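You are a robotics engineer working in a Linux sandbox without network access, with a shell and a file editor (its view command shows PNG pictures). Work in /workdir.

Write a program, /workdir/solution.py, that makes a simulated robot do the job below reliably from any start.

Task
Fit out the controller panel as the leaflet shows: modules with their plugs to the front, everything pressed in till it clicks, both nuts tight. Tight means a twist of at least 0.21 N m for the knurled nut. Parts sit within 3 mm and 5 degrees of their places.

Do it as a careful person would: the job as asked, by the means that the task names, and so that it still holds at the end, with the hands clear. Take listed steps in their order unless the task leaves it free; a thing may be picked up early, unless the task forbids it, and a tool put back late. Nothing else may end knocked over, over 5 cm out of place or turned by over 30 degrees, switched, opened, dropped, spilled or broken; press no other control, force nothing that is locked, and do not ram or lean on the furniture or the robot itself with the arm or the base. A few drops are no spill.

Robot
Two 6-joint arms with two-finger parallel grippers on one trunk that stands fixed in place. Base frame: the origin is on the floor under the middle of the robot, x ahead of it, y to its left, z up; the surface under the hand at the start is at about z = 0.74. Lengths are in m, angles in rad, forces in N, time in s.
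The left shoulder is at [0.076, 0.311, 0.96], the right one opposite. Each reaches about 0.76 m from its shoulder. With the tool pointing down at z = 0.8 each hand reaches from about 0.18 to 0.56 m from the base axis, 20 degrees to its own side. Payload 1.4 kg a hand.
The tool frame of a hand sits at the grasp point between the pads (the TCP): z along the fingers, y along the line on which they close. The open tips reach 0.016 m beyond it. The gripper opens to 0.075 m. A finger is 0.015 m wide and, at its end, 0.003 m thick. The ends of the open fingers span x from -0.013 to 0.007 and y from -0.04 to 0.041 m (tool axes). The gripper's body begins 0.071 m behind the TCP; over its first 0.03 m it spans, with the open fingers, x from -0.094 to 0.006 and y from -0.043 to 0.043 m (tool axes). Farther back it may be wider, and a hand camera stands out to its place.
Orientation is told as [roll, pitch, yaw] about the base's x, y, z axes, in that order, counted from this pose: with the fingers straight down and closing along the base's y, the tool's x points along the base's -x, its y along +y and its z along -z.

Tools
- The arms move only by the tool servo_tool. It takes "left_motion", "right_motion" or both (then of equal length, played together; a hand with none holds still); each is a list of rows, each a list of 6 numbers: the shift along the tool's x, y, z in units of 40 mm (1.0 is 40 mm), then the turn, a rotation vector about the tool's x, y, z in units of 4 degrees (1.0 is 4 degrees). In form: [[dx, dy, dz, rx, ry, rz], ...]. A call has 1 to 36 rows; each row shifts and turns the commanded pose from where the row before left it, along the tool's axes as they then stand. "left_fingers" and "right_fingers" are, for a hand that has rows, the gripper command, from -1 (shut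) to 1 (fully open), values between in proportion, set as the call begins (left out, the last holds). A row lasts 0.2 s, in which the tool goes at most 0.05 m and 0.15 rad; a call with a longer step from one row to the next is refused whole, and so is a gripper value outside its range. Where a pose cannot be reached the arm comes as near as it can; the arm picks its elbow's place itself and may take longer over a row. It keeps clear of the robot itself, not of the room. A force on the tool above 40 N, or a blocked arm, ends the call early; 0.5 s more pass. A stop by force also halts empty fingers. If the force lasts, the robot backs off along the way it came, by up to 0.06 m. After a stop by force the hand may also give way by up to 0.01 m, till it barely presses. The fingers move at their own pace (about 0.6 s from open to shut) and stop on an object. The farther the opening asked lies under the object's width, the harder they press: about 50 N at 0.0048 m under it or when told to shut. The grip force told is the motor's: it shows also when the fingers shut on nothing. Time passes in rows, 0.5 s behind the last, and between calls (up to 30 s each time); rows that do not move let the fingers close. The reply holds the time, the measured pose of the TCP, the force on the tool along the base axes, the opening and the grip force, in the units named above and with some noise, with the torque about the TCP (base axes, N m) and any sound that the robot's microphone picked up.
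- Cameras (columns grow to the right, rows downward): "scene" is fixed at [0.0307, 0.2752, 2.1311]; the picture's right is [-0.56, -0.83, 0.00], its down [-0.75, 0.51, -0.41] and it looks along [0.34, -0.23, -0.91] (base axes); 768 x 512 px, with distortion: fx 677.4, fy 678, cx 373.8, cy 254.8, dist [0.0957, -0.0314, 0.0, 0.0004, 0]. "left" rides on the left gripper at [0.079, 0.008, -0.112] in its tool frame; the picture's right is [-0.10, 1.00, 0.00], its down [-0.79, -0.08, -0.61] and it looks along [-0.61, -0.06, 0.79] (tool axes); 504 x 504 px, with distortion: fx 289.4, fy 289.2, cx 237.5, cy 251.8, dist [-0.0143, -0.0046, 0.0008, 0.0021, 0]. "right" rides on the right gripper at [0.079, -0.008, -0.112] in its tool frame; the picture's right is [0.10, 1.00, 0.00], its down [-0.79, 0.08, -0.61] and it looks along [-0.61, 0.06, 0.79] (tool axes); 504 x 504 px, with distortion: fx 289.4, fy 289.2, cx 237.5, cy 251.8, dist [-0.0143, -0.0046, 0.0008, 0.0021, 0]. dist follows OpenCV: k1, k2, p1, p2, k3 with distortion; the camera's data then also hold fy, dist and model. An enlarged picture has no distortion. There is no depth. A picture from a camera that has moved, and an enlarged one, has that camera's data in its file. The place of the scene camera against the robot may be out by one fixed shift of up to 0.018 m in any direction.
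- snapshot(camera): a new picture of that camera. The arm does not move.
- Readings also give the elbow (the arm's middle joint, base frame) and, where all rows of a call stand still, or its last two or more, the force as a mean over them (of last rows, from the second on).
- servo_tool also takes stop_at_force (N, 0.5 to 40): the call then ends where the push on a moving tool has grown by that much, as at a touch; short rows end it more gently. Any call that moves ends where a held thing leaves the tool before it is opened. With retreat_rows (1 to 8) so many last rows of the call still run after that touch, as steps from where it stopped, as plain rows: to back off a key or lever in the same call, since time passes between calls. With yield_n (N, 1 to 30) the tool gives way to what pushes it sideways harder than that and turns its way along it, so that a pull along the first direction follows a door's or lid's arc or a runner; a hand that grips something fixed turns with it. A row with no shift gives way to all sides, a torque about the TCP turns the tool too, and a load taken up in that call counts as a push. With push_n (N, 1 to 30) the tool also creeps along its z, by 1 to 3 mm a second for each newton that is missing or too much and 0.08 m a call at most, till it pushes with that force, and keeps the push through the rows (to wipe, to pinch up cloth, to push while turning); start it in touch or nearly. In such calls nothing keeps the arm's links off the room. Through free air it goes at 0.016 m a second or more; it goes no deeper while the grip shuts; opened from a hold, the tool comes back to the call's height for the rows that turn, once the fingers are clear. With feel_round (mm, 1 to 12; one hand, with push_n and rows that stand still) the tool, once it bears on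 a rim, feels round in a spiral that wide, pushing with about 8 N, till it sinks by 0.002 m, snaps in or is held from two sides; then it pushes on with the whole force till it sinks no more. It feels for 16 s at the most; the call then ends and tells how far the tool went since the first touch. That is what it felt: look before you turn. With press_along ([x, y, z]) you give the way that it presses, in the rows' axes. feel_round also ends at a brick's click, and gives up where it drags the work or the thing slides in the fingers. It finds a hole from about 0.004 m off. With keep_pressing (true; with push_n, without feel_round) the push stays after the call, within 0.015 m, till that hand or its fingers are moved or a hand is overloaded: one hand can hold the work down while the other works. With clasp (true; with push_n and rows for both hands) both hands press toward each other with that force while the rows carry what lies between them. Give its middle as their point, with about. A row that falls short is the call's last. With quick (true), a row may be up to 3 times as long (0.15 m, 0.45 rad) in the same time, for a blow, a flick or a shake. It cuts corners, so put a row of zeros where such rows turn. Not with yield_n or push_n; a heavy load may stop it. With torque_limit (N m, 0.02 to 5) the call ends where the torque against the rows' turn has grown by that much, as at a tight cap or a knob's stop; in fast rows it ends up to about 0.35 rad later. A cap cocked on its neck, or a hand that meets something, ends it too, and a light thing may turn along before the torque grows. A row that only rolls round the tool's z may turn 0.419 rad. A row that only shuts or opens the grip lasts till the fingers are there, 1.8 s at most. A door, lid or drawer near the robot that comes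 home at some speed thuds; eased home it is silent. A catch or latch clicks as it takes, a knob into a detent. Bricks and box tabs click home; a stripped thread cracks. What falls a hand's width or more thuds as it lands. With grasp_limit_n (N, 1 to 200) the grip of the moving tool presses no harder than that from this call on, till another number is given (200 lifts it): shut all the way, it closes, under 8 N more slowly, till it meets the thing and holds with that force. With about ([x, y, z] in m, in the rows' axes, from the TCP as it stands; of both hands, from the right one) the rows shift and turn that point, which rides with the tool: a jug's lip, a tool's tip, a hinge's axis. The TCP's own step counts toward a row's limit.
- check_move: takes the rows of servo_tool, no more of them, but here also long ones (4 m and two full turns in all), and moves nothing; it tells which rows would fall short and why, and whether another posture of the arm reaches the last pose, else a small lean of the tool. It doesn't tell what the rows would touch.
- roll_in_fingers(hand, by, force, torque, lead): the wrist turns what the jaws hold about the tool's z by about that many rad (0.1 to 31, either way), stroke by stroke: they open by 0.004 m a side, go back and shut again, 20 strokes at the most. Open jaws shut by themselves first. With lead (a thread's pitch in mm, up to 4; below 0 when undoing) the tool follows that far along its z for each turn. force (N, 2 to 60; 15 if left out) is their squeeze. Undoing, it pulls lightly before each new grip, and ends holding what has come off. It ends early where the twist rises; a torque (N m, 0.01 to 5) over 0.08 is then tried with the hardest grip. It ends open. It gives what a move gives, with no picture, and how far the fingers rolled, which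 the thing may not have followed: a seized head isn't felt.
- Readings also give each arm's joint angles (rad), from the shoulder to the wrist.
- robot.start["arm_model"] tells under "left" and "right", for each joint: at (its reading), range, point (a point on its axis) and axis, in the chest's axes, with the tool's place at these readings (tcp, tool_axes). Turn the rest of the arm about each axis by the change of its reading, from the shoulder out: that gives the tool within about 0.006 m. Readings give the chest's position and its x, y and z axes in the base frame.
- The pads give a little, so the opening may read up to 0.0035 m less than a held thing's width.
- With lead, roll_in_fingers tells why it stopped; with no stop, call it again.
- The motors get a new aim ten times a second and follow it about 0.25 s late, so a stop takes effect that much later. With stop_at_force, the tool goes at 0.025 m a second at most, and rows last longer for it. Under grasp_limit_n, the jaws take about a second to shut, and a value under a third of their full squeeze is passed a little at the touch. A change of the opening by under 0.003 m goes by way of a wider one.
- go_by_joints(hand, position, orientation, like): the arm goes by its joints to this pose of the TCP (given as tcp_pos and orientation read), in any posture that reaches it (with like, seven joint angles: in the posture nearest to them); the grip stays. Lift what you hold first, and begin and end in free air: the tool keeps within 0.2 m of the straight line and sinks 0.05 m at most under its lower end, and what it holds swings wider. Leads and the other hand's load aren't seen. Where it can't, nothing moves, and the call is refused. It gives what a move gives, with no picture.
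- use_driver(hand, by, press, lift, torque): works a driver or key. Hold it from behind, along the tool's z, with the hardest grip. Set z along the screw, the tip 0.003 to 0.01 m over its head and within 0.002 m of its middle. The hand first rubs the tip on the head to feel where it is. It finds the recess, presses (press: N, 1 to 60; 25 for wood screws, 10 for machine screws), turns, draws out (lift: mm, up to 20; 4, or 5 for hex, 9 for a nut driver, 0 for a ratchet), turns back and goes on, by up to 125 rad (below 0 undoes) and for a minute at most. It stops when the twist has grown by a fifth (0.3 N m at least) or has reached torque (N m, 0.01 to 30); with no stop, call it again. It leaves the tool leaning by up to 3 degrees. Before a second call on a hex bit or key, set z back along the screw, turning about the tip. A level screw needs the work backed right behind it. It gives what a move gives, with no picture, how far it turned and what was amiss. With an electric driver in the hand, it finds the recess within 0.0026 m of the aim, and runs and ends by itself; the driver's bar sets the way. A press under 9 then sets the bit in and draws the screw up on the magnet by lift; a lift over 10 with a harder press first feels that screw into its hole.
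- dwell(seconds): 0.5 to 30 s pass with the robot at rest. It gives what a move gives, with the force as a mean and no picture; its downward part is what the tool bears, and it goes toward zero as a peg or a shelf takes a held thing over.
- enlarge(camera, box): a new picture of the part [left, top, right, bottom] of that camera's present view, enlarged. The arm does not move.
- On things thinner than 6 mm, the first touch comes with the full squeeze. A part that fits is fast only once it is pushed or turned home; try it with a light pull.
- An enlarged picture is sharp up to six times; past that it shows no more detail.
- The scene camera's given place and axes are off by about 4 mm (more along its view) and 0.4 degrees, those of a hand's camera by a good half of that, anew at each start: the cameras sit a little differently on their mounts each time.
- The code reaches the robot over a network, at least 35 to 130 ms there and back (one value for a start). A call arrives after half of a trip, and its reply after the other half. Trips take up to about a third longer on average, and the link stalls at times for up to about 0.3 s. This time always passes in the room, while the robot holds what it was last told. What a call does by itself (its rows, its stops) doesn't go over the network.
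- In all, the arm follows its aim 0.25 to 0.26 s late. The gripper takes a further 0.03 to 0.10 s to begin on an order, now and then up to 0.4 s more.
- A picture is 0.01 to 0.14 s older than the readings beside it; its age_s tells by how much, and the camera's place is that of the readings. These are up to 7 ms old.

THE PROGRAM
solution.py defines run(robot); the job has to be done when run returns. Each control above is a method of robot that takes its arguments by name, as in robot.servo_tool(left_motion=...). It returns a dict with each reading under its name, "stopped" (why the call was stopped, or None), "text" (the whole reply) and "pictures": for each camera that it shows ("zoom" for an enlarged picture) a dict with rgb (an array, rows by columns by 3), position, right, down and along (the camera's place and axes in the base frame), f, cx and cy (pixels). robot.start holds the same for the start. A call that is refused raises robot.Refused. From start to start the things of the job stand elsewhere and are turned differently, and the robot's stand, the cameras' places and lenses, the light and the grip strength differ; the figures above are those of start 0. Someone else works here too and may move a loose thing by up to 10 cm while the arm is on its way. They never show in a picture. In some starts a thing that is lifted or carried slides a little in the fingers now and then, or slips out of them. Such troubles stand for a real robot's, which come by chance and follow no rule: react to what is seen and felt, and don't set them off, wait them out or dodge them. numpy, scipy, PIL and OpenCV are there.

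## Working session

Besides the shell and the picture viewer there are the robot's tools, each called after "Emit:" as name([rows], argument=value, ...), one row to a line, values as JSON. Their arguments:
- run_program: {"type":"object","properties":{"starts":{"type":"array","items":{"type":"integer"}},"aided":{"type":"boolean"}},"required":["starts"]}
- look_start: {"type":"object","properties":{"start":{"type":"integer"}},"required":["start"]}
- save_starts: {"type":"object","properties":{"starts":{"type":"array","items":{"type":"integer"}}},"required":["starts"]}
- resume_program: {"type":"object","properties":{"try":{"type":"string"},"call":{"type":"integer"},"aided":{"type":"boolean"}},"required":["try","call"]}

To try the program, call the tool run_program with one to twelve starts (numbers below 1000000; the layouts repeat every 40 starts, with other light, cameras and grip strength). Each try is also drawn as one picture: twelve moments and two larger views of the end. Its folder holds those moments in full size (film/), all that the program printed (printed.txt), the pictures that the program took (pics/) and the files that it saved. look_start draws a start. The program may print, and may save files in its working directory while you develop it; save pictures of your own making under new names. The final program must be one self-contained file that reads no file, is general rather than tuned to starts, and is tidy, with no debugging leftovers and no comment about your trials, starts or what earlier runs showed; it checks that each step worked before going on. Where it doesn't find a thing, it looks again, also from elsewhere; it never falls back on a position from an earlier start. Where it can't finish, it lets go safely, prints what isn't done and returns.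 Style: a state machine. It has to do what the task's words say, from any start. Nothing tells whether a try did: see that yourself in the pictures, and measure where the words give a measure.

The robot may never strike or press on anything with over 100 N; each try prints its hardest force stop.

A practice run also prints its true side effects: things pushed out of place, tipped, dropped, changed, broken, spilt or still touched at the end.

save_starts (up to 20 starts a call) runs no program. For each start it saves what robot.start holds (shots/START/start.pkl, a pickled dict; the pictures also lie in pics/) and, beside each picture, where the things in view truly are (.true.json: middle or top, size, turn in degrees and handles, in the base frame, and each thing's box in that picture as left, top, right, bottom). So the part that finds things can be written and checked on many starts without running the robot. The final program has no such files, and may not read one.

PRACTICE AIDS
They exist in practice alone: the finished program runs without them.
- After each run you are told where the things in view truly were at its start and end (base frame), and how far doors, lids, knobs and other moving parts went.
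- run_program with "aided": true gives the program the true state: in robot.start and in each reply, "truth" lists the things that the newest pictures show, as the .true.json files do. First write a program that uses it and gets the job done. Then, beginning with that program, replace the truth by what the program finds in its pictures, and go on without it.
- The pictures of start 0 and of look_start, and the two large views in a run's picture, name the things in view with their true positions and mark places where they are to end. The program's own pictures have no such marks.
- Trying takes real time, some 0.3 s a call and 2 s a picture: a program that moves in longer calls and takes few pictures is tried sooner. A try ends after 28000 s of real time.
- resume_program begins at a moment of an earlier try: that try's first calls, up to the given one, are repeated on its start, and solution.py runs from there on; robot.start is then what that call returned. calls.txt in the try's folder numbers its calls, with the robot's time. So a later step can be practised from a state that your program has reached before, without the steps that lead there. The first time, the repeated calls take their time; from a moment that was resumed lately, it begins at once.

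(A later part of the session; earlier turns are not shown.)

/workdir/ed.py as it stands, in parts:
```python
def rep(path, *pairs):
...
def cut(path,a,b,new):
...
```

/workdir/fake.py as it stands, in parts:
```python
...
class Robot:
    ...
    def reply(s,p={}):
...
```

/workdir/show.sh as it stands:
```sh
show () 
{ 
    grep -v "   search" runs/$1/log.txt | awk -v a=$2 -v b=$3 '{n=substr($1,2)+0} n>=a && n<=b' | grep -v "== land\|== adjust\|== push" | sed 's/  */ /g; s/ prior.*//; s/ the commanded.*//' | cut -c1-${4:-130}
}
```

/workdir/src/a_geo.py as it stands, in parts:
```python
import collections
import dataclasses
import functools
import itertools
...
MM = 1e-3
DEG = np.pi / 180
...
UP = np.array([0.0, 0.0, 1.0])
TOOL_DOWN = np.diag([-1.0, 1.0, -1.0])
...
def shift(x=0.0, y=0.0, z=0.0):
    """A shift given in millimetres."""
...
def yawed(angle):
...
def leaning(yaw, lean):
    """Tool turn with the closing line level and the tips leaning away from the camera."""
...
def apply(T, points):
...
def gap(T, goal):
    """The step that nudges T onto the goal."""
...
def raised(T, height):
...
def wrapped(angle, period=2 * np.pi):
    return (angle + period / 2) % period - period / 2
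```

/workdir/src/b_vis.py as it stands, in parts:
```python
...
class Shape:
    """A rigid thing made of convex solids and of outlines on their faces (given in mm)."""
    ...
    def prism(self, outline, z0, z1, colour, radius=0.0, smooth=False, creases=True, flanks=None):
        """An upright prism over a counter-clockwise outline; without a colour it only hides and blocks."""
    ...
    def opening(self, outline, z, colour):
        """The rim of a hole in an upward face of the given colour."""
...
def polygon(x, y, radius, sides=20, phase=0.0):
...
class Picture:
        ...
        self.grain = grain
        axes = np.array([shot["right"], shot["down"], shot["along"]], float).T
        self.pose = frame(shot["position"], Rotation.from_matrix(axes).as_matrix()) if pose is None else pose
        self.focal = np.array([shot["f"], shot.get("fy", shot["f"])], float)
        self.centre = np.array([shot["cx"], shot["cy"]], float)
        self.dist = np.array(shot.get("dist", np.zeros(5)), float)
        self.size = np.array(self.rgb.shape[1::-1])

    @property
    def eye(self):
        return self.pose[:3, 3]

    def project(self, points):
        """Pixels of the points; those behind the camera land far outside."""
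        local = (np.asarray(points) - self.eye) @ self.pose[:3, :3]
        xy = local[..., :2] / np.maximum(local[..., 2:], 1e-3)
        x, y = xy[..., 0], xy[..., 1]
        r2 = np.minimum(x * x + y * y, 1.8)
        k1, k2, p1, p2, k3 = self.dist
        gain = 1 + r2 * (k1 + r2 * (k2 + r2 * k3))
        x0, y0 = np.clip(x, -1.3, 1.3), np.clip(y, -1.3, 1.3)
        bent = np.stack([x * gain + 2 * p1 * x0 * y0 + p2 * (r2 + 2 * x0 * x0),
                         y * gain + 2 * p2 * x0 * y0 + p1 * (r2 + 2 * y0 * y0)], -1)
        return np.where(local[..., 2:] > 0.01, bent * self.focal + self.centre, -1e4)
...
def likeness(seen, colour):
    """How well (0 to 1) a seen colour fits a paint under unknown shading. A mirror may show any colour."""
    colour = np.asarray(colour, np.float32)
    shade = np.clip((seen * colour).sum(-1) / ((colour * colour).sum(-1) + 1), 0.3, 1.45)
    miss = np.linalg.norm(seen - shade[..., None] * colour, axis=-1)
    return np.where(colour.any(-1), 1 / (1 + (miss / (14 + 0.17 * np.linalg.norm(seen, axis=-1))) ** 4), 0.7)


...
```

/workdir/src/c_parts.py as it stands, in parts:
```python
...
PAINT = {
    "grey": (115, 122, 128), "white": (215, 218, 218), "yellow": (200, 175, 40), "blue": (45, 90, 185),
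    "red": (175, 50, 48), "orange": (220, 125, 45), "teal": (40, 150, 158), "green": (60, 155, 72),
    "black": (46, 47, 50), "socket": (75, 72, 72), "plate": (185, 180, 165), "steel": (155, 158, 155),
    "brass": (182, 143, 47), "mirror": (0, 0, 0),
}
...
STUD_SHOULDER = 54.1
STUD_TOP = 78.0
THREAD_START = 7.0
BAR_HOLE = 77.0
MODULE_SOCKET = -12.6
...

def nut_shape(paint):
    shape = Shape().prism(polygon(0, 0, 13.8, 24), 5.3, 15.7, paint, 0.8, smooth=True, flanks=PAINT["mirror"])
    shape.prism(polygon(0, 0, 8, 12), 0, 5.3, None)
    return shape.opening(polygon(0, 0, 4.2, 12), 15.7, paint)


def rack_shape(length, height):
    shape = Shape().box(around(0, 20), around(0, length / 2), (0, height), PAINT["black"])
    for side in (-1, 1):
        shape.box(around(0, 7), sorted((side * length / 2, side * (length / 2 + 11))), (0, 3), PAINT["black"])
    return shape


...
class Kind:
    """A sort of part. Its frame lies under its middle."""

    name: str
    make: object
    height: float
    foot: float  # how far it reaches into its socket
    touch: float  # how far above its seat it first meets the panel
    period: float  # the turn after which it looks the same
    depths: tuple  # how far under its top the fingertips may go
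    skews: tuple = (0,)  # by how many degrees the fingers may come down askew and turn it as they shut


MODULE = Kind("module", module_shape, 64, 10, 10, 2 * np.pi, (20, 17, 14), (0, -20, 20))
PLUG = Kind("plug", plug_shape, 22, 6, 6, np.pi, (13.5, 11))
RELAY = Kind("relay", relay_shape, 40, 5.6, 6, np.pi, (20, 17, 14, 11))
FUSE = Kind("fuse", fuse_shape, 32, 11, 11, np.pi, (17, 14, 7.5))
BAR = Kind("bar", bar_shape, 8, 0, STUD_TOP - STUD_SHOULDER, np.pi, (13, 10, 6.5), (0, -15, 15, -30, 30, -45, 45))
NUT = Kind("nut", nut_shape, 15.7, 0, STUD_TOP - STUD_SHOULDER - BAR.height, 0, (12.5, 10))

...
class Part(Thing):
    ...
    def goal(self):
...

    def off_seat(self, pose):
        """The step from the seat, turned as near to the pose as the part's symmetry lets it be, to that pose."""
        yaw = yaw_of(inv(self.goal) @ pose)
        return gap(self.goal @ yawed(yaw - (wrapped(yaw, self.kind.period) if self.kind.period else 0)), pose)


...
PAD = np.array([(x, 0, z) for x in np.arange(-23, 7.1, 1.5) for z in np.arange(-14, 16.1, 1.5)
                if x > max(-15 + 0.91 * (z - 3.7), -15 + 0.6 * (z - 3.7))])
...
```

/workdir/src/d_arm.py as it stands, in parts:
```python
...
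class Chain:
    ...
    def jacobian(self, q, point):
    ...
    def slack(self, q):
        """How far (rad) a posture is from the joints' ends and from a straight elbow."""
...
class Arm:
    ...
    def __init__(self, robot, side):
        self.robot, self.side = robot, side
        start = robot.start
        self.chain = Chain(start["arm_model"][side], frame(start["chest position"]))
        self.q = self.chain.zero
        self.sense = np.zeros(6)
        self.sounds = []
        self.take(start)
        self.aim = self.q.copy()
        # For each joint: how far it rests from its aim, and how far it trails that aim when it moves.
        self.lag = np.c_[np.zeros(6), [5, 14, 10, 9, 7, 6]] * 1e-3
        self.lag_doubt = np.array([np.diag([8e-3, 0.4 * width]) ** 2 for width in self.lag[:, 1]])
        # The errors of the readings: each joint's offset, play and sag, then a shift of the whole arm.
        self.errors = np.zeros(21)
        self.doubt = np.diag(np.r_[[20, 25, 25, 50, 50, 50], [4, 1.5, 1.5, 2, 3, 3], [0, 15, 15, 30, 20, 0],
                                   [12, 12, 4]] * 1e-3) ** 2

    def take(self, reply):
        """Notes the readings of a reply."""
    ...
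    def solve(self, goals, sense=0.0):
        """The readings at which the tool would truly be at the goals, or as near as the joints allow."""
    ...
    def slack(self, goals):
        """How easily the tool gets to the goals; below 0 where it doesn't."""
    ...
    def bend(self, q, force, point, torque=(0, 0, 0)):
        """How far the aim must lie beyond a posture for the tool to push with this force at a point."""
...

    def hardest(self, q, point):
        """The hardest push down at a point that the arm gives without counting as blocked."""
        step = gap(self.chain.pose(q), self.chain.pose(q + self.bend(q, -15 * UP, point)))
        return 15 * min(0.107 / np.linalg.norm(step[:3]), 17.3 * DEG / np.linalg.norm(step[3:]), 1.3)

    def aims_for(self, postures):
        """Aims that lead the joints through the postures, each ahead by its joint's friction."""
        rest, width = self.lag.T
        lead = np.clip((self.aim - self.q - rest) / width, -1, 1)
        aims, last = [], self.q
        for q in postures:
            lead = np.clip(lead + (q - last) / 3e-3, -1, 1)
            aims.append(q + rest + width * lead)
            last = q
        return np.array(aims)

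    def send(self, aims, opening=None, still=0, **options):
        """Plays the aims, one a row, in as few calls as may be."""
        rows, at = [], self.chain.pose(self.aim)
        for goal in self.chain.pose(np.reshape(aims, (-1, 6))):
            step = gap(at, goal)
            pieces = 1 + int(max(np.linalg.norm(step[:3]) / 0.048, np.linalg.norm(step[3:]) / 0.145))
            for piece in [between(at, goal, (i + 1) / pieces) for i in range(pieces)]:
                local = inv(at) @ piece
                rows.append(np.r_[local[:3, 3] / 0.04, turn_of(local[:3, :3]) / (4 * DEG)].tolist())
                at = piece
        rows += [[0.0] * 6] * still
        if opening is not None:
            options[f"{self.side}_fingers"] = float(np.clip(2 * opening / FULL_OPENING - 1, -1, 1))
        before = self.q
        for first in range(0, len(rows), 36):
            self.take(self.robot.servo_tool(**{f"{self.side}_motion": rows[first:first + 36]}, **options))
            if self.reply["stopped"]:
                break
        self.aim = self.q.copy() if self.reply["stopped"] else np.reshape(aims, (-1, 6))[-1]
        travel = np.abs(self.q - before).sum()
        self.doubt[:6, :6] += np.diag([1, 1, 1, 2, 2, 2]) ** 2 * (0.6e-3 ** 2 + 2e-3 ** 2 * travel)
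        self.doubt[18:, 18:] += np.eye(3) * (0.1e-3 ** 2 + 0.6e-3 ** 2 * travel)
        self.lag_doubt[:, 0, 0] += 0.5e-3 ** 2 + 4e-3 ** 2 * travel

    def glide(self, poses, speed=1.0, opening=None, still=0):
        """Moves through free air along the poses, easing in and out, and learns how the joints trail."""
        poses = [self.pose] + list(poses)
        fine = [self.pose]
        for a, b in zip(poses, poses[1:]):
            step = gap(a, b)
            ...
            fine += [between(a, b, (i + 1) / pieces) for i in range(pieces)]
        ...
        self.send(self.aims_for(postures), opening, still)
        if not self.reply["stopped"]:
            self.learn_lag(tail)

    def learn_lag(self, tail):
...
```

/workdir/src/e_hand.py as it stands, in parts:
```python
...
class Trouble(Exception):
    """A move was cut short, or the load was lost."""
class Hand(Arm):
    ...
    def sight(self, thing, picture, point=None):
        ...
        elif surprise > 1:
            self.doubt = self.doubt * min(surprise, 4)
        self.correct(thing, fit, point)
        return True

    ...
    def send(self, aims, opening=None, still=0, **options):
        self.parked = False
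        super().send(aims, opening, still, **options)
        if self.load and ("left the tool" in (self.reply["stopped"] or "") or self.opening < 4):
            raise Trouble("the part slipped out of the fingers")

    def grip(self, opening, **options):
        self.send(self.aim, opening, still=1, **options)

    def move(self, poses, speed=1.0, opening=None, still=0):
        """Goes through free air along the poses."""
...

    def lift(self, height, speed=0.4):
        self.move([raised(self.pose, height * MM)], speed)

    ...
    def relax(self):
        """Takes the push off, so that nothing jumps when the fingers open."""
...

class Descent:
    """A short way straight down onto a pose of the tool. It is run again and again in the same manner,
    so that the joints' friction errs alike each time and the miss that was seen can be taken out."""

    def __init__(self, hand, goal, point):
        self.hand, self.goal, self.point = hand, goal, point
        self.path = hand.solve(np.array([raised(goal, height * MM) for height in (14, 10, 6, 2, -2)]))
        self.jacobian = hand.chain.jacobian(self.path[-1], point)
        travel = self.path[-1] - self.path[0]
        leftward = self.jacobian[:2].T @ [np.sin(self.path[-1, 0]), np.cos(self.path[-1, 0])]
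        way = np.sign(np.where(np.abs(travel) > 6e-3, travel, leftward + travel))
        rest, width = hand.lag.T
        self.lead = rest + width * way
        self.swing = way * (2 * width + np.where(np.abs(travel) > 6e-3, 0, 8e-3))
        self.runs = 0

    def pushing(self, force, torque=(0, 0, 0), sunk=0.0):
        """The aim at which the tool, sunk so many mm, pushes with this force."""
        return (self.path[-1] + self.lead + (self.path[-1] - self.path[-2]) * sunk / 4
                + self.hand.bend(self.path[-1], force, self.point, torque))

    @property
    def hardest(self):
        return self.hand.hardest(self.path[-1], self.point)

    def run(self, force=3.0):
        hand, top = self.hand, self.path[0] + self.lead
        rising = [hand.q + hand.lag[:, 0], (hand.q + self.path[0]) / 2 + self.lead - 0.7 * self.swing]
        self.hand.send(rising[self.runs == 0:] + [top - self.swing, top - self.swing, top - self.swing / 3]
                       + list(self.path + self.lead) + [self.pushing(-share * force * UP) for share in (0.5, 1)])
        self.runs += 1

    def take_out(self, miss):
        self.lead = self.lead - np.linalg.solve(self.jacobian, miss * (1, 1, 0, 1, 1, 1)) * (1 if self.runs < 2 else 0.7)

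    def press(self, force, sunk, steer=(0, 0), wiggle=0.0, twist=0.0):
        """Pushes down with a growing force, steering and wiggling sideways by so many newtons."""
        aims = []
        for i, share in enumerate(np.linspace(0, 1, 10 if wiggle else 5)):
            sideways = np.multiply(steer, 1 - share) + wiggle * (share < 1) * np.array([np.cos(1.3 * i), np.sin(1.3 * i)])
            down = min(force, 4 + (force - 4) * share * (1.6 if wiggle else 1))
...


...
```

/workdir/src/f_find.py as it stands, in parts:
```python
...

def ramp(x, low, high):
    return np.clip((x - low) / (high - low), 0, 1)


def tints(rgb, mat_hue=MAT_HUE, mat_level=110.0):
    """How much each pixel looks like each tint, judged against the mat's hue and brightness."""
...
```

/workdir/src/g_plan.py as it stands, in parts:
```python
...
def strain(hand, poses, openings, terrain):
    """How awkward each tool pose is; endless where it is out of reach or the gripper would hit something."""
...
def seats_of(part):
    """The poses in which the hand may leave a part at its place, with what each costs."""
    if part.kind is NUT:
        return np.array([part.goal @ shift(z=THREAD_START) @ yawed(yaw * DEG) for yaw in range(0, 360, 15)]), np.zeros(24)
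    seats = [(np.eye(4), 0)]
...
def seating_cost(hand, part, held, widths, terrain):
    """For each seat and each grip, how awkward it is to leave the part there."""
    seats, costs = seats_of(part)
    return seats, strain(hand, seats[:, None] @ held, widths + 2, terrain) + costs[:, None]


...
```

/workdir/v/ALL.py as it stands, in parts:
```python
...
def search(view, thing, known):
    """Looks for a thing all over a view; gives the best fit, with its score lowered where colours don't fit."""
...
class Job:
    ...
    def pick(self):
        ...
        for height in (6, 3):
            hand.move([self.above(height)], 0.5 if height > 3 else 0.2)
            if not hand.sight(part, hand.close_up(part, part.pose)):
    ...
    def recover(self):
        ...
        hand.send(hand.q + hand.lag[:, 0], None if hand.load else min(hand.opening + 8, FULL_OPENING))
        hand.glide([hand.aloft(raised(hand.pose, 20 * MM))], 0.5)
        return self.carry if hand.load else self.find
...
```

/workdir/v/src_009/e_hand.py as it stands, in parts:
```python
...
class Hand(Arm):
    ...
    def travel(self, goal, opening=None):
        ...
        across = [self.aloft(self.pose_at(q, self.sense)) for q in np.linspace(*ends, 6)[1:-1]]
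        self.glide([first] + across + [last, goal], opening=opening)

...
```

View /workdir/v/a.png

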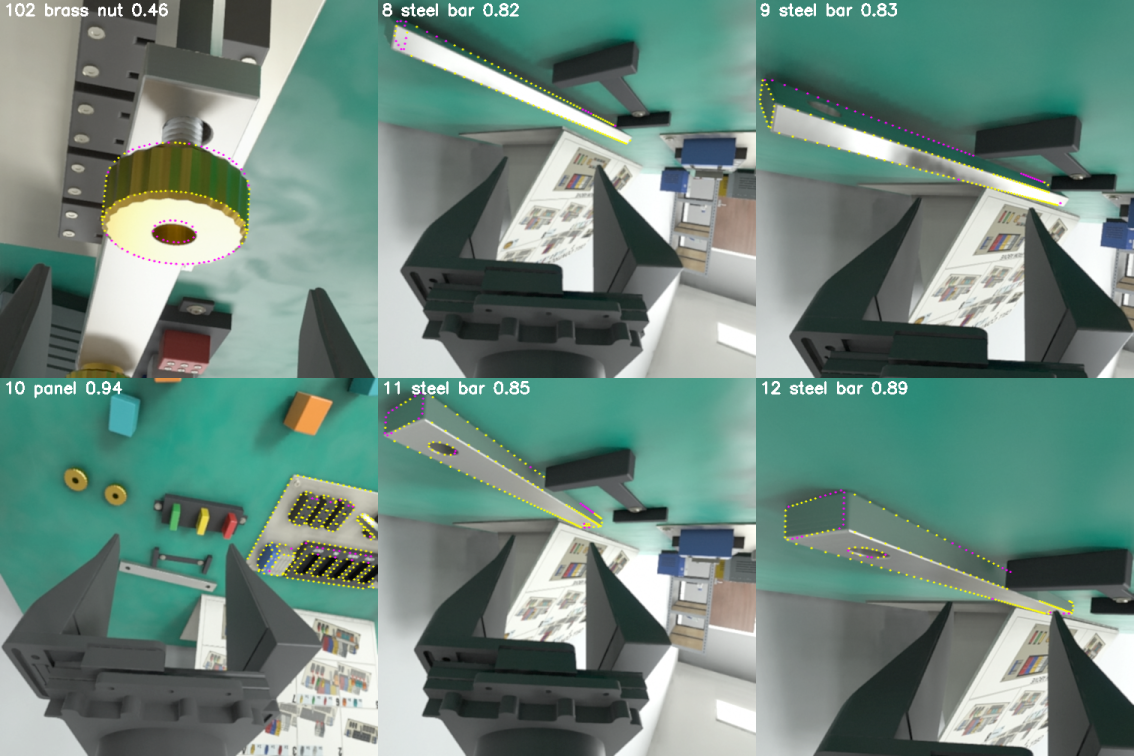

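```bash
cd /workdir; cat > an11.py <<'E'
import sys,re,glob,numpy as np
for f in sorted(sum([glob.glob(f'runs/{r}_start*/log.txt') for r in sys.argv[2:]],[])):
    out='';state='';part=''
    for l in open(f):
        m=re.search(r'== (\w+) ?(.*)',l)
        if m:
            state,part=m.groups()
            if re.search(sys.argv[1],part):
                if state=='hover': out+=f'\n  {part.split()[-1]} {lean}:'
                if state=='push': out+=' P'
                if state in('back_off','recover','look_around','press'): out+=' '+state
            continue
        m=re.search(r'(left|right) lean (\d+).* to (-?\d+)',l)
        if m: lean=f'{m.group(1)[0]}{m.group(2)}/{m.group(3)}'
        m=re.search(r'in place \[([^\]]*)\]',l)
        if m and re.search(sys.argv[1],part):
            v=np.array(m.group(1).split(),float); out+=f' ({v[0]:.1f},{v[1]:.1f},{v[2]:.0f}'+(f',{v[5]:.1f}' if 'bar' in part else '')+')'
        if 'in place None' in l and re.search(sys.argv[1],part): out+=' None'
        if 'snap' in l and re.search(sys.argv[1],part): out+=' SNAP'
    if out: print(f[5:-8],out)
E
python an11.py 'nut|bar' 011; python an11.py 'module' 011 010; . ./show.sh; grep -n "off seat\|== press\|== check" runs/011_start0/log.txt | grep "off seat" | sed 's/  */ /g' | cut -c1-90
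```

```text
011_start1 
  bar r52/90: (-0.3,-0.7,10,-0.3) P (-0.5,-1.0,-3,-0.1)
  nut r54/31: (-0.7,-1.1,14) P (4.0,3.1,15) (5.7,3.5,12) (-0.7,0.8,15) P (3.1,3.8,15) (3.9,3.7,15) (-0.5,1.0,15) P (4.0,4.6,15) (8.3,1.6,12) (1.2,0.4,15) P (4.7,3.3,14) (6.3,4.4,12) (-0.3,2.3,15) P (1.8,3.4,15) (6.4,3.0,12) (-0.4,-1.5,15) P (3.3,1.9,15) (4.7,3.5,15) (1.1,1.5,15) P (4.4,4.6,15) (7.7,4.9,12) (0.9,-0.2,15) P (3.7,3.0,15) (6.3,7.1,12) (1.8,2.0,15) P (3.8,3.8,15) (4.4,3.7,15) back_off
  nut r54/31: (-2.7,1.4,15) (0.0,-1.1,15) P (3.0,2.1,15) (3.8,3.8,15) (-1.3,-0.4,15) P (3.0,3.8,15) (5.0,3.6,15) (-0.1,0.4,15) P (4.4,4.6,15) (6.5,5.1,12) (0.2,-0.7,15) P (4.3,3.3,15) (4.9,4.1,15) (-0.4,0.7,15) P (4.3,4.0,15) (4.2,3.9,15) (-0.3,-0.5,15) P (4.4,3.8,15) (5.4,4.2,15) (-0.1,0.2,15) P (3.1,2.9,15) (3.6,3.3,15) (-1.3,-0.7,15) P (1.6,1.8,15) (3.8,3.0,15) back_off
  nut r54/31: (-1.8,-0.9,9) P (-0.6,-0.1,6)
  nut r41/1: (3.0,0.0,18) (-3.2,-0.4,8) P (-3.0,-0.4,8)
011_start10  look_around recover
  bar r51/91: (-0.8,-1.3,12,0.5) P (-0.1,-1.4,1,0.5)
  nut r50/30: (-1.3,2.2,13) P (0.9,3.1,14) (3.4,2.1,14) (-1.0,-1.5,14) P (0.3,0.1,5)
  nut r27/0: (-0.9,-0.1,8) P (-0.9,-0.1,8) look_around
011_start12  look_around
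  bar r50/90: (-1.1,-1.5,12,0.2) P (-0.5,-3.0,1,0.4)
  nut r51/30: (-2.4,3.8,14) P (1.1,6.8,14) (1.5,6.4,14) (-0.9,-0.1,13) P (-0.4,-0.1,5)
  nut r31/-0: (-0.8,0.1,7) P (-0.3,0.4,6)
011_start17  look_around
  bar r56/89: (3.6,0.8,25,0.1) (-0.6,-1.4,15,-0.0) P (-0.4,-1.8,0,-0.1)
  nut r50/30: (-1.2,-0.9,12) P (0.1,-0.6,5)
  nut r25/30: (3.0,-2.0,17) (0.1,-0.5,8) P (0.3,-0.3,7)
011_start18  look_around
  bar r55/88: (1.9,-3.1,25,-0.3) (-0.8,-0.8,13,0.0) P (-0.4,0.1,-0,-0.2)
  nut r53/30: (0.2,-0.3,8) P (0.7,0.6,6)
  nut r31/0: (1.2,-1.6,17) P (1.3,-1.4,17) (1.4,-1.2,18) (0.1,-0.4,18) P (0.2,-0.2,18) (0.3,0.2,18) (-1.8,-0.1,8) P (-1.7,-0.1,8)
011_start6 
  bar r49/90: (2.5,0.2,25,-0.0) (-1.0,-0.8,23,0.2) P (-0.5,-1.1,0,0.2)
  nut r65/15: (-2.4,-2.8,14) P (-0.8,-1.4,14) (1.8,1.3,14) (0.8,1.7,14) P (3.1,5.1,11) (2.7,5.0,12) (-0.8,-0.2,14) P (4.4,4.6,14) (3.9,5.2,12) (2.3,2.1,15) P (4.8,5.5,12) (5.2,6.0,12) (0.4,0.8,15) P (5.1,3.7,15) (7.9,-0.9,13) (4.0,-0.8,15) P (7.3,1.2,13) (8.7,2.1,13) (0.8,2.1,16) P (4.8,5.5,16) (10.0,-1.5,14) (4.5,0.1,16) P (8.2,2.8,14) (8.8,3.4,14) (4.7,1.6,17) P (9.9,5.1,15) (10.8,5.2,15) back_off
  nut r65/15: (-1.0,0.9,16) (2.6,0.6,9) P (3.4,0.8,6)
  nut r32/-0: (3.4,1.9,17) (-0.9,0.3,7) P (-1.0,0.3,7)
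011_start7 
  bar r56/89: (1.9,-0.5,23,-0.2) (-1.0,-8.1,26,0.4) P (1.0,-6.2,24,0.1) (1.7,-5.9,24,0.2) (0.5,-8.6,26,-0.1) P (-0.0,-7.2,23,-0.1) (-2.1,-5.4,24,0.4) (-0.8,-9.3,25,-0.2) P (3.1,-5.5,25,-0.2) (2.5,-4.9,25,0.1) (-0.4,-8.0,27,-0.1) P (1.0,-6.5,23,-0.2) (1.9,-5.7,25,-0.2) (-0.3,-9.3,26,-0.4) P (1.3,-6.5,23,-0.1) (1.9,-4.9,25,0.1) (0.5,-8.0,27,-0.1) P (0.9,-7.0,23,-0.2) (-0.2,-6.4,24,-0.1) (0.3,-8.3,26,-0.3) P (0.7,-7.0,24,-0.2) (-1.2,-6.9,25,0.1) (-0.3,-8.9,27,-0.2) P (0.8,-6.8,23,-0.0) (1.4,-6.2,25,-0.1) back_off
  bar r56/89: (-1.0,-0.8,14,0.1) P (-1.2,0.5,-0,0.2)
  nut r54/15: None back_off
  nut r54/15: (-1.2,0.3,15) P None None (1.4,-2.1,15) (-2.4,1.2,14) P None None None back_off
  nut r54/15: None back_off
  nut r54/15: (-3.1,-0.8,7) P (-3.1,-0.9,7) look_around
  nut r28/15: (0.8,-0.7,18) P (0.9,-0.6,18) (0.9,-0.4,18) (-0.3,-0.9,18) P (-0.1,-0.8,18) (-0.8,-0.3,8)
010_start0 
  module l39/0: (-1.0,-3.3,10) (-0.3,-0.0,8) P SNAP
  module l58/9: (-0.6,-3.9,11) (0.2,-3.9,11) (-1.8,-3.8,11) (-0.5,-4.0,11) (-0.1,-3.9,11) (-0.9,-3.9,11) (-0.3,-3.9,11) (1.5,-3.8,11) (-1.2,-3.6,11) back_off
  module l58/9: (0.2,-3.7,11) (-2.7,-3.6,11) (-1.8,-3.8,11) (-0.9,-3.9,11) (-0.3,-3.7,11) (-0.0,-3.7,11) (0.5,-3.7,11) (-1.8,-3.6,11) (0.8,-3.5,11) back_off
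  module l58/9: (-2.7,-3.5,11) (-1.1,-3.7,11) (-0.5,-3.8,11) (-2.0,-3.6,11) (0.1,-3.4,11) (0.0,-3.5,11) (0.4,-3.1,11) (0.0,-3.4,11) (0.6,-2.8,11) back_off
  module l58/9: (5.3,-2.4,11) (-5.2,-3.3,10) (-0.8,-3.3,11)
  module l51/-0: None back_off
  module l51/-0: None back_off
  module l51/-0: None back_off
  module l51/-0: None back_off
  module l51/-0: None back_off
  module l51/-0: None back_off
  module l51/-0: None back_off
  module l51/-0: None back_off
  module l54/-0:
  module l54/-0:
  module l54/-0:
  module l54/-0:
  module l54/-0:
  module l54/-0:
  module l54/-0:
  module l54/-0:
  module l60/-0:
  module l60/-0:
  module l60/-0:
  module l60/-0:
  module l60/-0:
  module l60/-0:
  module l60/-0:
  module l60/-0:
010_start1 
  module l34/1: (0.6,0.1,9) P SNAP
  module l40/0: (0.3,-0.0,9) P (-0.0,0.1,4) press SNAP
  module l45/0: (0.6,-0.1,8) P (0.2,0.2,2) press SNAP
  module l49/1: (0.7,-0.1,9) P (-0.3,0.2,4) press SNAP
  module l55/0: (-0.9,-0.1,10) P (0.4,0.0,5) press press SNAP
011_start0 
  module l40/-0: (-0.4,0.1,7) P SNAP
  module l61/-0: (-0.2,0.3,9) P (0.8,0.5,5) press press SNAP
  module l51/-0: (-3.3,1.6,11) (0.4,-0.0,6) P (0.5,0.1,4) press press press press press press press look_around
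67:[49 74s] off seat [-0.3 -0. 0.5 0.2 0.3 -0.2]
99:[69 99s] off seat [ 0.6 -0. 4.8 5.9 -0.4 -0.1]
107:[77 114s] off seat [-1.8 -2. 3.3 -2.8 2.6 -0.2]
114:[84 125s] off seat [-0.5 0.1 0.8 -0.3 0.2 0.3]
158:[114 166s] off seat [ 1.4 -0.5 3.6 1.7 -4.8 0.3]
166:[122 181s] off seat [ 1.9 -0.2 4.4 -3.5 2.5 1.4]
174:[130 195s] off seat [1.4 0.4 6.3 0.6 5.7 0.8]
182:[138 209s] off seat [0.8 0.6 6.6 0.4 7. 1.7]
190:[146 222s] off seat [0.7 0.5 6.6 0. 7.6 1.7]
198:[154 236s] off seat [ 0.4 0.5 6.6 -0.3 7.8 2. ]
206:[162 249s] off seat [ 0. 0. 4.8 -1.6 9.3 0.3]
214:[170 262s] off seat [-2. 2. 11.6 4.4 8.5 -3.2]
```

```bash
cd /workdir; cp -r src src_011; cat > e1.py <<'E'
from ed import *
# ---- vision: glare on brass
rep('src/b_vis.py','''    """How well (0 to 1) a seen colour fits a paint under unknown shading. A mirror may show any colour."""
''','''    """How well (0 to 1) a seen colour fits a paint under unknown shading.
    A mirror may show any colour, and brass may glare white."""
''','''    return np.where(colour.any(-1), 1 / (1 + (miss / (14 + 0.17 * np.linalg.norm(seen, axis=-1))) ** 4), 0.7)
''','''    fit = np.where(colour.any(-1), 1 / (1 + (miss / (14 + 0.17 * np.linalg.norm(seen, axis=-1))) ** 4), 0.7)
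    return np.maximum(fit, ramp(seen[..., :2].min(-1), 180, 225) * (colour == PAINT["brass"]).all(-1))
''')
rep('src/f_find.py','''def ramp(x, low, high):
    return np.clip((x - low) / (high - low), 0, 1)


''','')
rep('src/a_geo.py','''    return (angle + period / 2) % period - period / 2
''','''    return (angle + period / 2) % period - period / 2


def ramp(x, low, high):
    return np.clip((x - low) / (high - low), 0, 1)
''')
# ---- parts
cut('src/c_parts.py','def nut_shape','def rack_shape','''def nut_shape(paint):
    shape = Shape().prism(polygon(0, 0, 12.85, 24), 7, 15.1, paint, smooth=True)
    shape.prism(polygon(0, 0, 13.85, 24), 5.05, 14.2, paint, smooth=True, creases=False, flanks=PAINT["mirror"])
    shape.prism(polygon(0, 0, 8, 12), 0, 7, paint, smooth=True, creases=False)
    return shape.opening(polygon(0, 0, 4.4, 12), 15.1, paint)


''')
rep('src/c_parts.py','THREAD_START = 7.0\n','',
'''    period: float  # the turn''','''    catch: float  # how far above its seat it stays till it is pressed or screwed home
    period: float  # the turn''',
'64, 10, 10, 2 * np.pi','64, 10, 10, 4, 2 * np.pi','22, 6, 6, np.pi','22, 6, 6, 4, np.pi','40, 5.6, 6, np.pi','40, 5.6, 6, 4, np.pi',
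'32, 11, 11, np.pi','32, 11, 11, 4, np.pi','STUD_TOP - STUD_SHOULDER, np.pi,','STUD_TOP - STUD_SHOULDER, 0, np.pi,',
'15.7, 0, STUD_TOP - STUD_SHOULDER - BAR.height, 0, (12.5, 10)','15.1, 0, STUD_TOP - STUD_SHOULDER - BAR.height, 7, 0, (13,)',
'''    def off_seat(self, pose):''','''    @property
    def started(self):
        """Whether it stands in its socket or on its stud, be it home or not."""
        off = self.off_seat(self.pose)
        return (np.abs(off[:2]).max() < 4 * MM and off[2] < (self.kind.touch - 1) * MM
                and np.linalg.norm(off[3:]) < 12 * DEG)

    def off_seat(self, pose):''')
# ---- arm
rep('src/d_arm.py','''        self.aim = self.q.copy()
        # For each''','''        self.aim = self.q.copy()
        self.adrift = False
        # For each''')
cut('src/d_arm.py','    def hardest(self','    def aims_for','''    def leeway(self, q, aim):
        """How many times the way from a posture to an aim the arm bears without counting as blocked."""
        step = gap(self.chain.pose(q), self.chain.pose(aim))
        return 1 / max(np.linalg.norm(step[:3]) / 0.117, np.linalg.norm(step[3:]) / (18.6 * DEG), 1e-3)

    def hardest(self, q, point):
        """The hardest push down that the arm gives at a point."""
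        return 14 * min(self.leeway(q, q + self.bend(q, -15 * UP, point)), 1.4)

''')
rep('src/d_arm.py','''        self.aim = self.q.copy() if self.reply["stopped"] else np.reshape(aims, (-1, 6))[-1]
''','''        self.aim = self.q.copy() if self.reply["stopped"] else np.reshape(aims, (-1, 6))[-1]
        self.adrift |= bool(self.reply["stopped"])
''','''        if not self.reply["stopped"]:
            self.learn_lag(tail)
''','''        if not self.adrift:
            self.learn_lag(tail)
        elif not self.reply["stopped"]:
            self.anchor()

    def anchor(self):
        """A stop leaves the robot's aim a little off the readings: sets it to a known one again."""
        pose = self.chain.pose(self.aim)
        orientation = Rotation.from_matrix(pose[:3, :3] @ TOOL_DOWN).as_euler("xyz")
        with contextlib.suppress(self.robot.Refused):
            self.take(self.robot.go_by_joints(hand=self.side, position=pose[:3, 3].tolist(),
                                              orientation=orientation.tolist(), like=np.insert(self.aim, 2, 0).tolist()))
            self.adrift = bool(self.reply["stopped"])
''')
rep('src/a_geo.py','import collections\n','import collections\nimport contextlib\n')
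# ---- hand
rep('src/e_hand.py','''            self.doubt = self.doubt * min(surprise, 4)
''','''            self.doubt[:6, :6] += np.diag([2e-3, 3e-3, 3e-3, 9e-3, 6e-3, 6e-3]) ** 2 * min(surprise, 6)
''','''        super().send(aims, opening, still, **options)
        if self.load and ("left the tool" in (self.reply["stopped"] or "") or self.opening < 4):
            raise Trouble("the part slipped out of the fingers")
''','''        super().send(aims, opening, still, **options)
        stop = self.reply["stopped"] or ""
        if self.load and ("left the tool" in stop or self.opening < 4):
            self.load = None
            raise Trouble("the part slipped out of the fingers")
        if stop:
            raise Trouble(stop)
''')
cut('src/e_hand.py','    def move(self','    def lift(','')
import re
for f in ('e_hand','h_job'):
    s=open(f'src/{f}.py').read(); s=s.replace('self.move([','self.glide([').replace('hand.move([','hand.glide(['); open(f'src/{f}.py','w').write(s)
cut('src/e_hand.py','class Descent',None,'''class Descent:
    """A short way straight down onto a pose of the tool. It is run again and again in the same manner,
    so that the joints' friction errs alike each time and the miss that was seen can be taken out."""

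    SPOTS = np.mgrid[-16:17, -16:17].transpose(1, 2, 0) * 0.25 * MM

    def __init__(self, hand, goal, point):
        self.hand, self.point = hand, point
        self.path = hand.solve(np.array([raised(goal, height * MM) for height in (14, 10, 6, 2, -2)]))
        self.jacobian = hand.chain.jacobian(self.path[-1], point)
        travel = self.path[-1] - self.path[0]
        leftward = self.jacobian[:2].T @ [np.sin(self.path[-1, 0]), np.cos(self.path[-1, 0])]
        way = np.sign(np.where(np.abs(travel) > 6e-3, travel, leftward + travel))
        rest, width = hand.lag.T
        self.lead = rest + width * way
        self.swing = way * (2 * width + np.where(np.abs(travel) > 6e-3, 0, 8e-3))
        self.runs = 0
        # For each spot near the goal, the odds that the hole is truly there; and the spot to try next.
        self.odds = np.exp(-(self.SPOTS ** 2 / (1.3 * MM, 0.9 * MM) / (2.6 * MM, 1.8 * MM)).sum(-1))
        self.spot = np.zeros(2)

    def pushing(self, force, torque=(0, 0, 0), step=(0, 0, 0)):
        """The aim at which the tool, moved on by a step, pushes with this force."""
        return (self.path[-1] + self.lead + np.linalg.solve(self.jacobian, np.r_[step, 0, 0, 0])
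                + self.hand.bend(self.path[-1], force, self.point, torque))

    @property
    def hardest(self):
        return self.hand.hardest(self.path[-1], self.point)

    def run(self, force=3.0):
        hand, top = self.hand, self.path[0] + self.lead
        rising = [hand.q + hand.lag[:, 0], (hand.q + self.path[0]) / 2 + self.lead - 0.7 * self.swing]
        hand.send(rising[self.runs == 0:] + [top - self.swing, top - self.swing, top - self.swing / 3]
                  + list(self.path + self.lead) + [self.pushing(-share * force * UP) for share in (0.5, 1)])
        self.runs += 1

    def take_out(self, miss):
        """Notes that the part didn't go in at this miss, and aims the next run at the likeliest spot."""
        self.odds *= 1 - 0.9 * np.exp(-(np.linalg.norm(self.SPOTS - miss[:2], axis=-1) / MM) ** 4)
        self.spot = self.SPOTS.reshape(-1, 2)[ndimage.gaussian_filter(self.odds, 2.5).argmax()]
        error = np.r_[miss[:2] - self.spot, 0, miss[3:]]
        self.lead = self.lead - np.linalg.solve(self.jacobian, error) * (0.9 if self.runs < 2 else 0.7)

    def press(self, force, step, steer=(0, 0), wiggle=0.0, twist=0.0):
        """Pushes down with a growing force while the tool moves on by a step.
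        It steers and wiggles sideways by so many newtons, and twists to and fro by so many newton metres."""
        hand, aims = self.hand, []
        for i, share in enumerate(np.linspace(0, 1, 14 if wiggle else 6)):
            grown = min(1.0, share * (3 if wiggle else 1.2))
            sway = wiggle * (share < 1) * np.array([np.sin(1.25 * i), 0.7 * np.sin(0.75 * i)])
            aim = self.pushing((*(np.multiply(steer, 1 - share) + sway), -4 - (force - 4) * grown),
                               UP * twist * np.sin(0.9 * i) * (share < 1), np.multiply(step, min(1.0, 2 * grown)))
            aims.append(hand.q + (aim - hand.q) * min(1.0, hand.leeway(hand.q, aim)))
        hand.send(aims)


class Strokes:
    """Turns a nut by swinging the leaning gripper clockwise about its stud, over the widest free arc."""

    OPENING = 48
    TORQUE = 0.6

    def __init__(self, hands, nut, terrain):
        self.axis = nut.goal[:3, 3]
        arcs = []
        for hand, lean in itertools.product(hands, range(15, 46, 5)):
            tool = leaning(0, lean * DEG)
            x, _, z = apply(tool, PAD).T
            grip = shift(-x[np.abs(z - z.min() - 7) < 5].mean(), 0, 3.5 - z.min()) @ tool
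            poses = np.array([nut.goal @ yawed(heading * DEG) @ grip for heading in np.arange(120, -121, -7.5)])
            free = np.isfinite(strain(hand, poses, self.OPENING, terrain)) & (hand.slack(raised(poses, 9 * MM)) > 0.14)
            runs = ndimage.label(free)[0]
            arc = poses[free & (runs == np.bincount(runs[free], minlength=1).argmax())]
            spare = max(0, len(arc) - 21) // 2
            arcs.append((len(arc) - 2 * spare - lean / 4, hand, arc[spare:len(arc) - spare]))
        _, self.hand, self.arc = max(arcs, key=lambda entry: entry[0])
        self.lead = np.zeros(6)

    def start(self, height):
        return raised(self.arc[0], height * MM)

    def line_up(self, height):
        """Brings the open fingers to the start of the arc, unless they are there."""
        if np.linalg.norm(gap(self.hand.pose, self.start(height))[:3]) > 4.5 * MM:
            self.hand.glide([self.start(height)], 0.2)

    def turn(self, height):
        """One stroke on the nut at so many mm over its seat, with a grip that slips once the nut is down."""
        hand = self.hand
        postures = hand.solve(raised(self.arc[1:], height * MM))
        aims = hand.aims_for(postures) + [hand.bend(q, -1.5 * UP, self.axis) for q in postures]
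        hand.send([hand.aim, *aims], 0, grasp_limit_n=12)

    def go_back(self, height):
        """Opens the fingers and swings them back to the start of the arc."""
        hand = self.hand
        done = 1 + int(np.argmin([np.linalg.norm(gap(pose, hand.pose)[3:]) for pose in self.arc]))
        back = [*raised(self.arc[:done][::-1], (height + 3) * MM), self.start(height + 1.5), self.start(height)]
        postures = hand.solve(np.array(back))
        aims = hand.aims_for(postures) + np.linspace(0, 1, len(back))[:, None] * self.lead
        hand.send([hand.aim, *aims], self.OPENING, grasp_limit_n=200)
        self.lead = np.clip(self.lead + 0.6 * np.clip(postures[-1] - hand.q, -0.01, 0.01), -0.02, 0.02)

    def tighten(self):
        """Twists the nut with a firm grip and a set torque; tells whether it has come to stand against that."""
        hand = self.hand
        hand.send(hand.aim, 0, still=3)
        if hand.opening < 22:
            return False
        first, standing = hand.pose, 0
        while standing < 2 and gap(first, hand.pose)[5] > -45 * DEG:
            rest, width = hand.lag.T
            rates = np.linalg.solve(hand.chain.jacobian(hand.q, self.axis), np.r_[0, 0, 0, -UP])
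            twist = hand.bend(hand.q, (0, 0, 0), self.axis, -self.TORQUE * UP)
            before = hand.pose
            hand.send([hand.q + rest + width * np.clip(rates / 0.15, -1, 1) + twist] * 2)
            standing = standing + 1 if gap(before, hand.pose)[5] > -1.0 * DEG else 0
        hand.relax()
        return standing == 2 and hand.opening > 22
''')
# ---- planner
rep('src/g_plan.py','shift(z=THREAD_START) @ yawed(yaw * DEG) for yaw in range(0, 360, 15)]), np.zeros(24)','shift(z=NUT.catch) @ yawed(yaw * DEG) for yaw in range(0, 360, 15)]), np.zeros(24)',
'''    """For each seat and each grip, how awkward it is to leave the part there."""
    seats, costs = seats_of(part)
    return seats, strain(hand, seats[:, None] @ held, widths + 2, terrain) + costs[:, None]
''','''    """For each seat and each grip, how awkward it is to leave the part there. A nut's top has to be in view."""
    seats, costs = seats_of(part)
    poses = seats[:, None] @ held
    unseen = (part.kind is NUT) & (poses[..., 2, 2] > -np.cos(42 * DEG))
    return seats, np.where(unseen, np.inf, strain(hand, poses, widths + 2, terrain) + costs[:, None])
''')
E
python e1.py && grep -n "THREAD_START" src/*.py *.py | grep -v "^solution\|e1.py" | cut -c1-100
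```

```text
src/h_job.py:337:            force, enough = 5, touch - THREAD_START - 1.5
src/h_job.py:422:        part.pose = raised(part.goal, THREAD_START * MM)
src/h_job.py:425:        self.hand.travel(self.strokes.start(THREAD_START + 22), Strokes.OPENING)
```

```bash
cd /workdir; diff -rq src src_011; grep -n "def anchor\|def leeway\|def started\|def line_up\|unseen =\|glare" src/*.py | cut -c1-120; grep -n "\.move(" src/*.py | head
```

```text
Files src/a_geo.py and src_011/a_geo.py differ
Files src/b_vis.py and src_011/b_vis.py differ
Files src/c_parts.py and src_011/c_parts.py differ
Files src/d_arm.py and src_011/d_arm.py differ
Files src/e_hand.py and src_011/e_hand.py differ
Files src/f_find.py and src_011/f_find.py differ
Files src/g_plan.py and src_011/g_plan.py differ
Files src/h_job.py and src_011/h_job.py differ
src/b_vis.py:167:    A mirror may show any colour, and brass may glare white."""
src/c_parts.py:156:    def started(self):
src/d_arm.py:175:    def leeway(self, q, aim):
src/d_arm.py:245:    def anchor(self):
src/e_hand.py:251:    def line_up(self, height):
src/g_plan.py:120:    unseen = (part.kind is NUT) & (poses[..., 2, 2] > -np.cos(42 * DEG))
```

```bash
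cd /workdir; cat fake.py; cat sv.py; cat sv2.py | head -40
```

```text
"""A crude stand-in robot (no physics, start pictures only) to catch programming errors before a real try."""
import pickle,json,sys,os,numpy as np,copy
os.makedirs('/tmp/fake',exist_ok=True)
d=pickle.load(open('/workdir/shots/0/start.pkl','rb'));d['truth']=json.load(open('/workdir/shots/0/pics/000_scene.true.json'))['things']
g={};exec(compile(open('/workdir/solution.py').read().replace("open('log.txt'","open('/tmp/fake/log.txt'"),'solution.py','exec'),g);os.chdir('/tmp/fake')
from scipy.spatial.transform import Rotation as Rot
class Robot:
    class Refused(Exception): pass
    def __init__(s):
        s.start=d;s.r={k:v for k,v in d.items()};s.A={h:g['Arm'](s,h) for h in ('left','right')};s.T={h:a.chain.pose(a.q) for h,a in s.A.items()}
    def reply(s,p={}):
        s.r['pictures']=p;s.r['text']='';return dict(s.r)
    def servo_tool(s,**k):
        for h,a in s.A.items():
            rows=k.get(h+'_motion',[]);assert len(rows)<=36
            for r in rows:
                r=np.array(r);assert np.linalg.norm(r[:3])*.04<=.05 and np.linalg.norm(r[3:])*4*np.pi/180<=.15
                s.T[h]=s.T[h]@g['frame'](r[:3]*.04,g['turn'](r[3:]*4*np.pi/180));s.r['t']+=.2
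            a.q=a.chain.inverse(s.T[h])
            if rows and a.chain.slack(a.q)<-.1: print('unreachable',h,a.chain.slack(a.q))
            s.r[h+'_tcp_pos']=s.T[h][:3,3];s.r[h+'_orientation']=Rot.from_matrix(s.T[h][:3,:3]@g['TOOL_DOWN']).as_euler('xyz');s.r[h+'_joint angles']=np.insert(a.q,2,0)
            if h+'_fingers' in k: s.r[h+'_opening']=max(.0375*(k[h+'_fingers']+1),J[0].move.width*1e-3 if J[0].move else 0)
        s.r['t']+=.6
        return s.reply()
    def snapshot(s,camera): return s.reply({camera:dict(d['pictures'][camera])})
    def enlarge(s,camera,box): return s.reply({'zoom':dict(d['pictures'][camera])})
g['SEEN']=-1
_f=g['_find']
def ff(pictures,shape,guess,doubt,pivot,others=(),**k):
    if len(sys.argv)>1:_f(pictures,shape,guess,doubt,pivot,others,**k)
    return g['Fit'](guess,1,100,doubt*.1)
g['_find']=ff
J=[];_ji=g['Job'].__init__
def ji(s,r): _ji(s,r);J.append(s)
g['Job'].__init__=ji
Robot.enlarge=lambda s,camera,box: s.reply({'zoom':dict(d['pictures'][camera])})
_p=g['Descent'].press
def pp(s,*a,**k): _p(s,*a,**k);s.hand.sounds.append('snap');s.hand.send(s.path[-1])
g['Descent'].press=pp
_r=g['Descent'].run
def rr(s,*a,**k): _r(s,*a,**k);s.hand.send(s.hand.solve(s.goal))
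g['Descent'].run=rr
g['run'](Robot());print(os.popen('tail -3 /tmp/fake/log.txt').read())
"""sv.py RUN... : overview with found things for a run's first scene view"""
from ov import *
def tiles(run):
    R=rec(run);out=[]
    for i,(n,k,r) in enumerate(R['rec']):
        if k.get('camera')=='scene': out.append(Picture(shot(run,i+1)))
        elif out: break
    return out
def survey(run):
    view=Overview(tiles(run))
    class Rb: pass
    r=Rb();r.start=pickle.load(open('shots/0/start.pkl','rb'));j=Job(r);j.scene_view=lambda:view
    scores={};_s=search
    def s2(v,t,k):
        f=_s(v,t,k);scores[t]=f.score;return f
    import dev;dev.search=s2;j.survey();dev.search=_s
    return j,view,scores
if __name__=='__main__':
    ims=[]
    for run in sys.argv[1:]:
        j,view,sc=survey(run)
        print(run,' '.join(f'{t.name.split()[0][:3]}{t.name.split()[-1][0]}:{s:.2f}' for t,s in sc.items()))
        for t in j.things:
            if t.pose is not None and ('bar' in t.name or 'nut' in t.name): print('   ',t.name,pr(t.pose).round(),round(tilt_of(t.pose)/DEG))
        ims.append(overlay(view,[(t.shape,t.pose) for t in j.things if t.pose is not None],gain=.7)[100:800,130:1450])
    mont(ims,1,'v/a.png',1 if len(ims)<3 else .7)
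"""survey against truth, on a run's first scene tiles"""
from sv import *
for run in sys.argv[1:]:
    n=int(run.split('start')[1]);j,view,sc=survey(run);sh=j.panel.pose[:3,3]-[.574,.030,.74]
    print(run,' '.join(f'{t.name.split()[0][:3]}{t.name.split()[-1][0]}:{s*100:.0f}' for t,s in sc.items()))
    o=''
    for t in j.things[1:]:
        if t.pose is None: o+=f' MISSING {t.name};'
        elif not t.loose or 'bar' in t.name: o+=f' {t.name} {((apply(t.pose,[0,0,.004])-sh)*1e3).round()} y{yaw_of(t.pose)/DEG:.0f} t{tilt_of(t.pose)/DEG:.0f};'
    print('    ',o)
```

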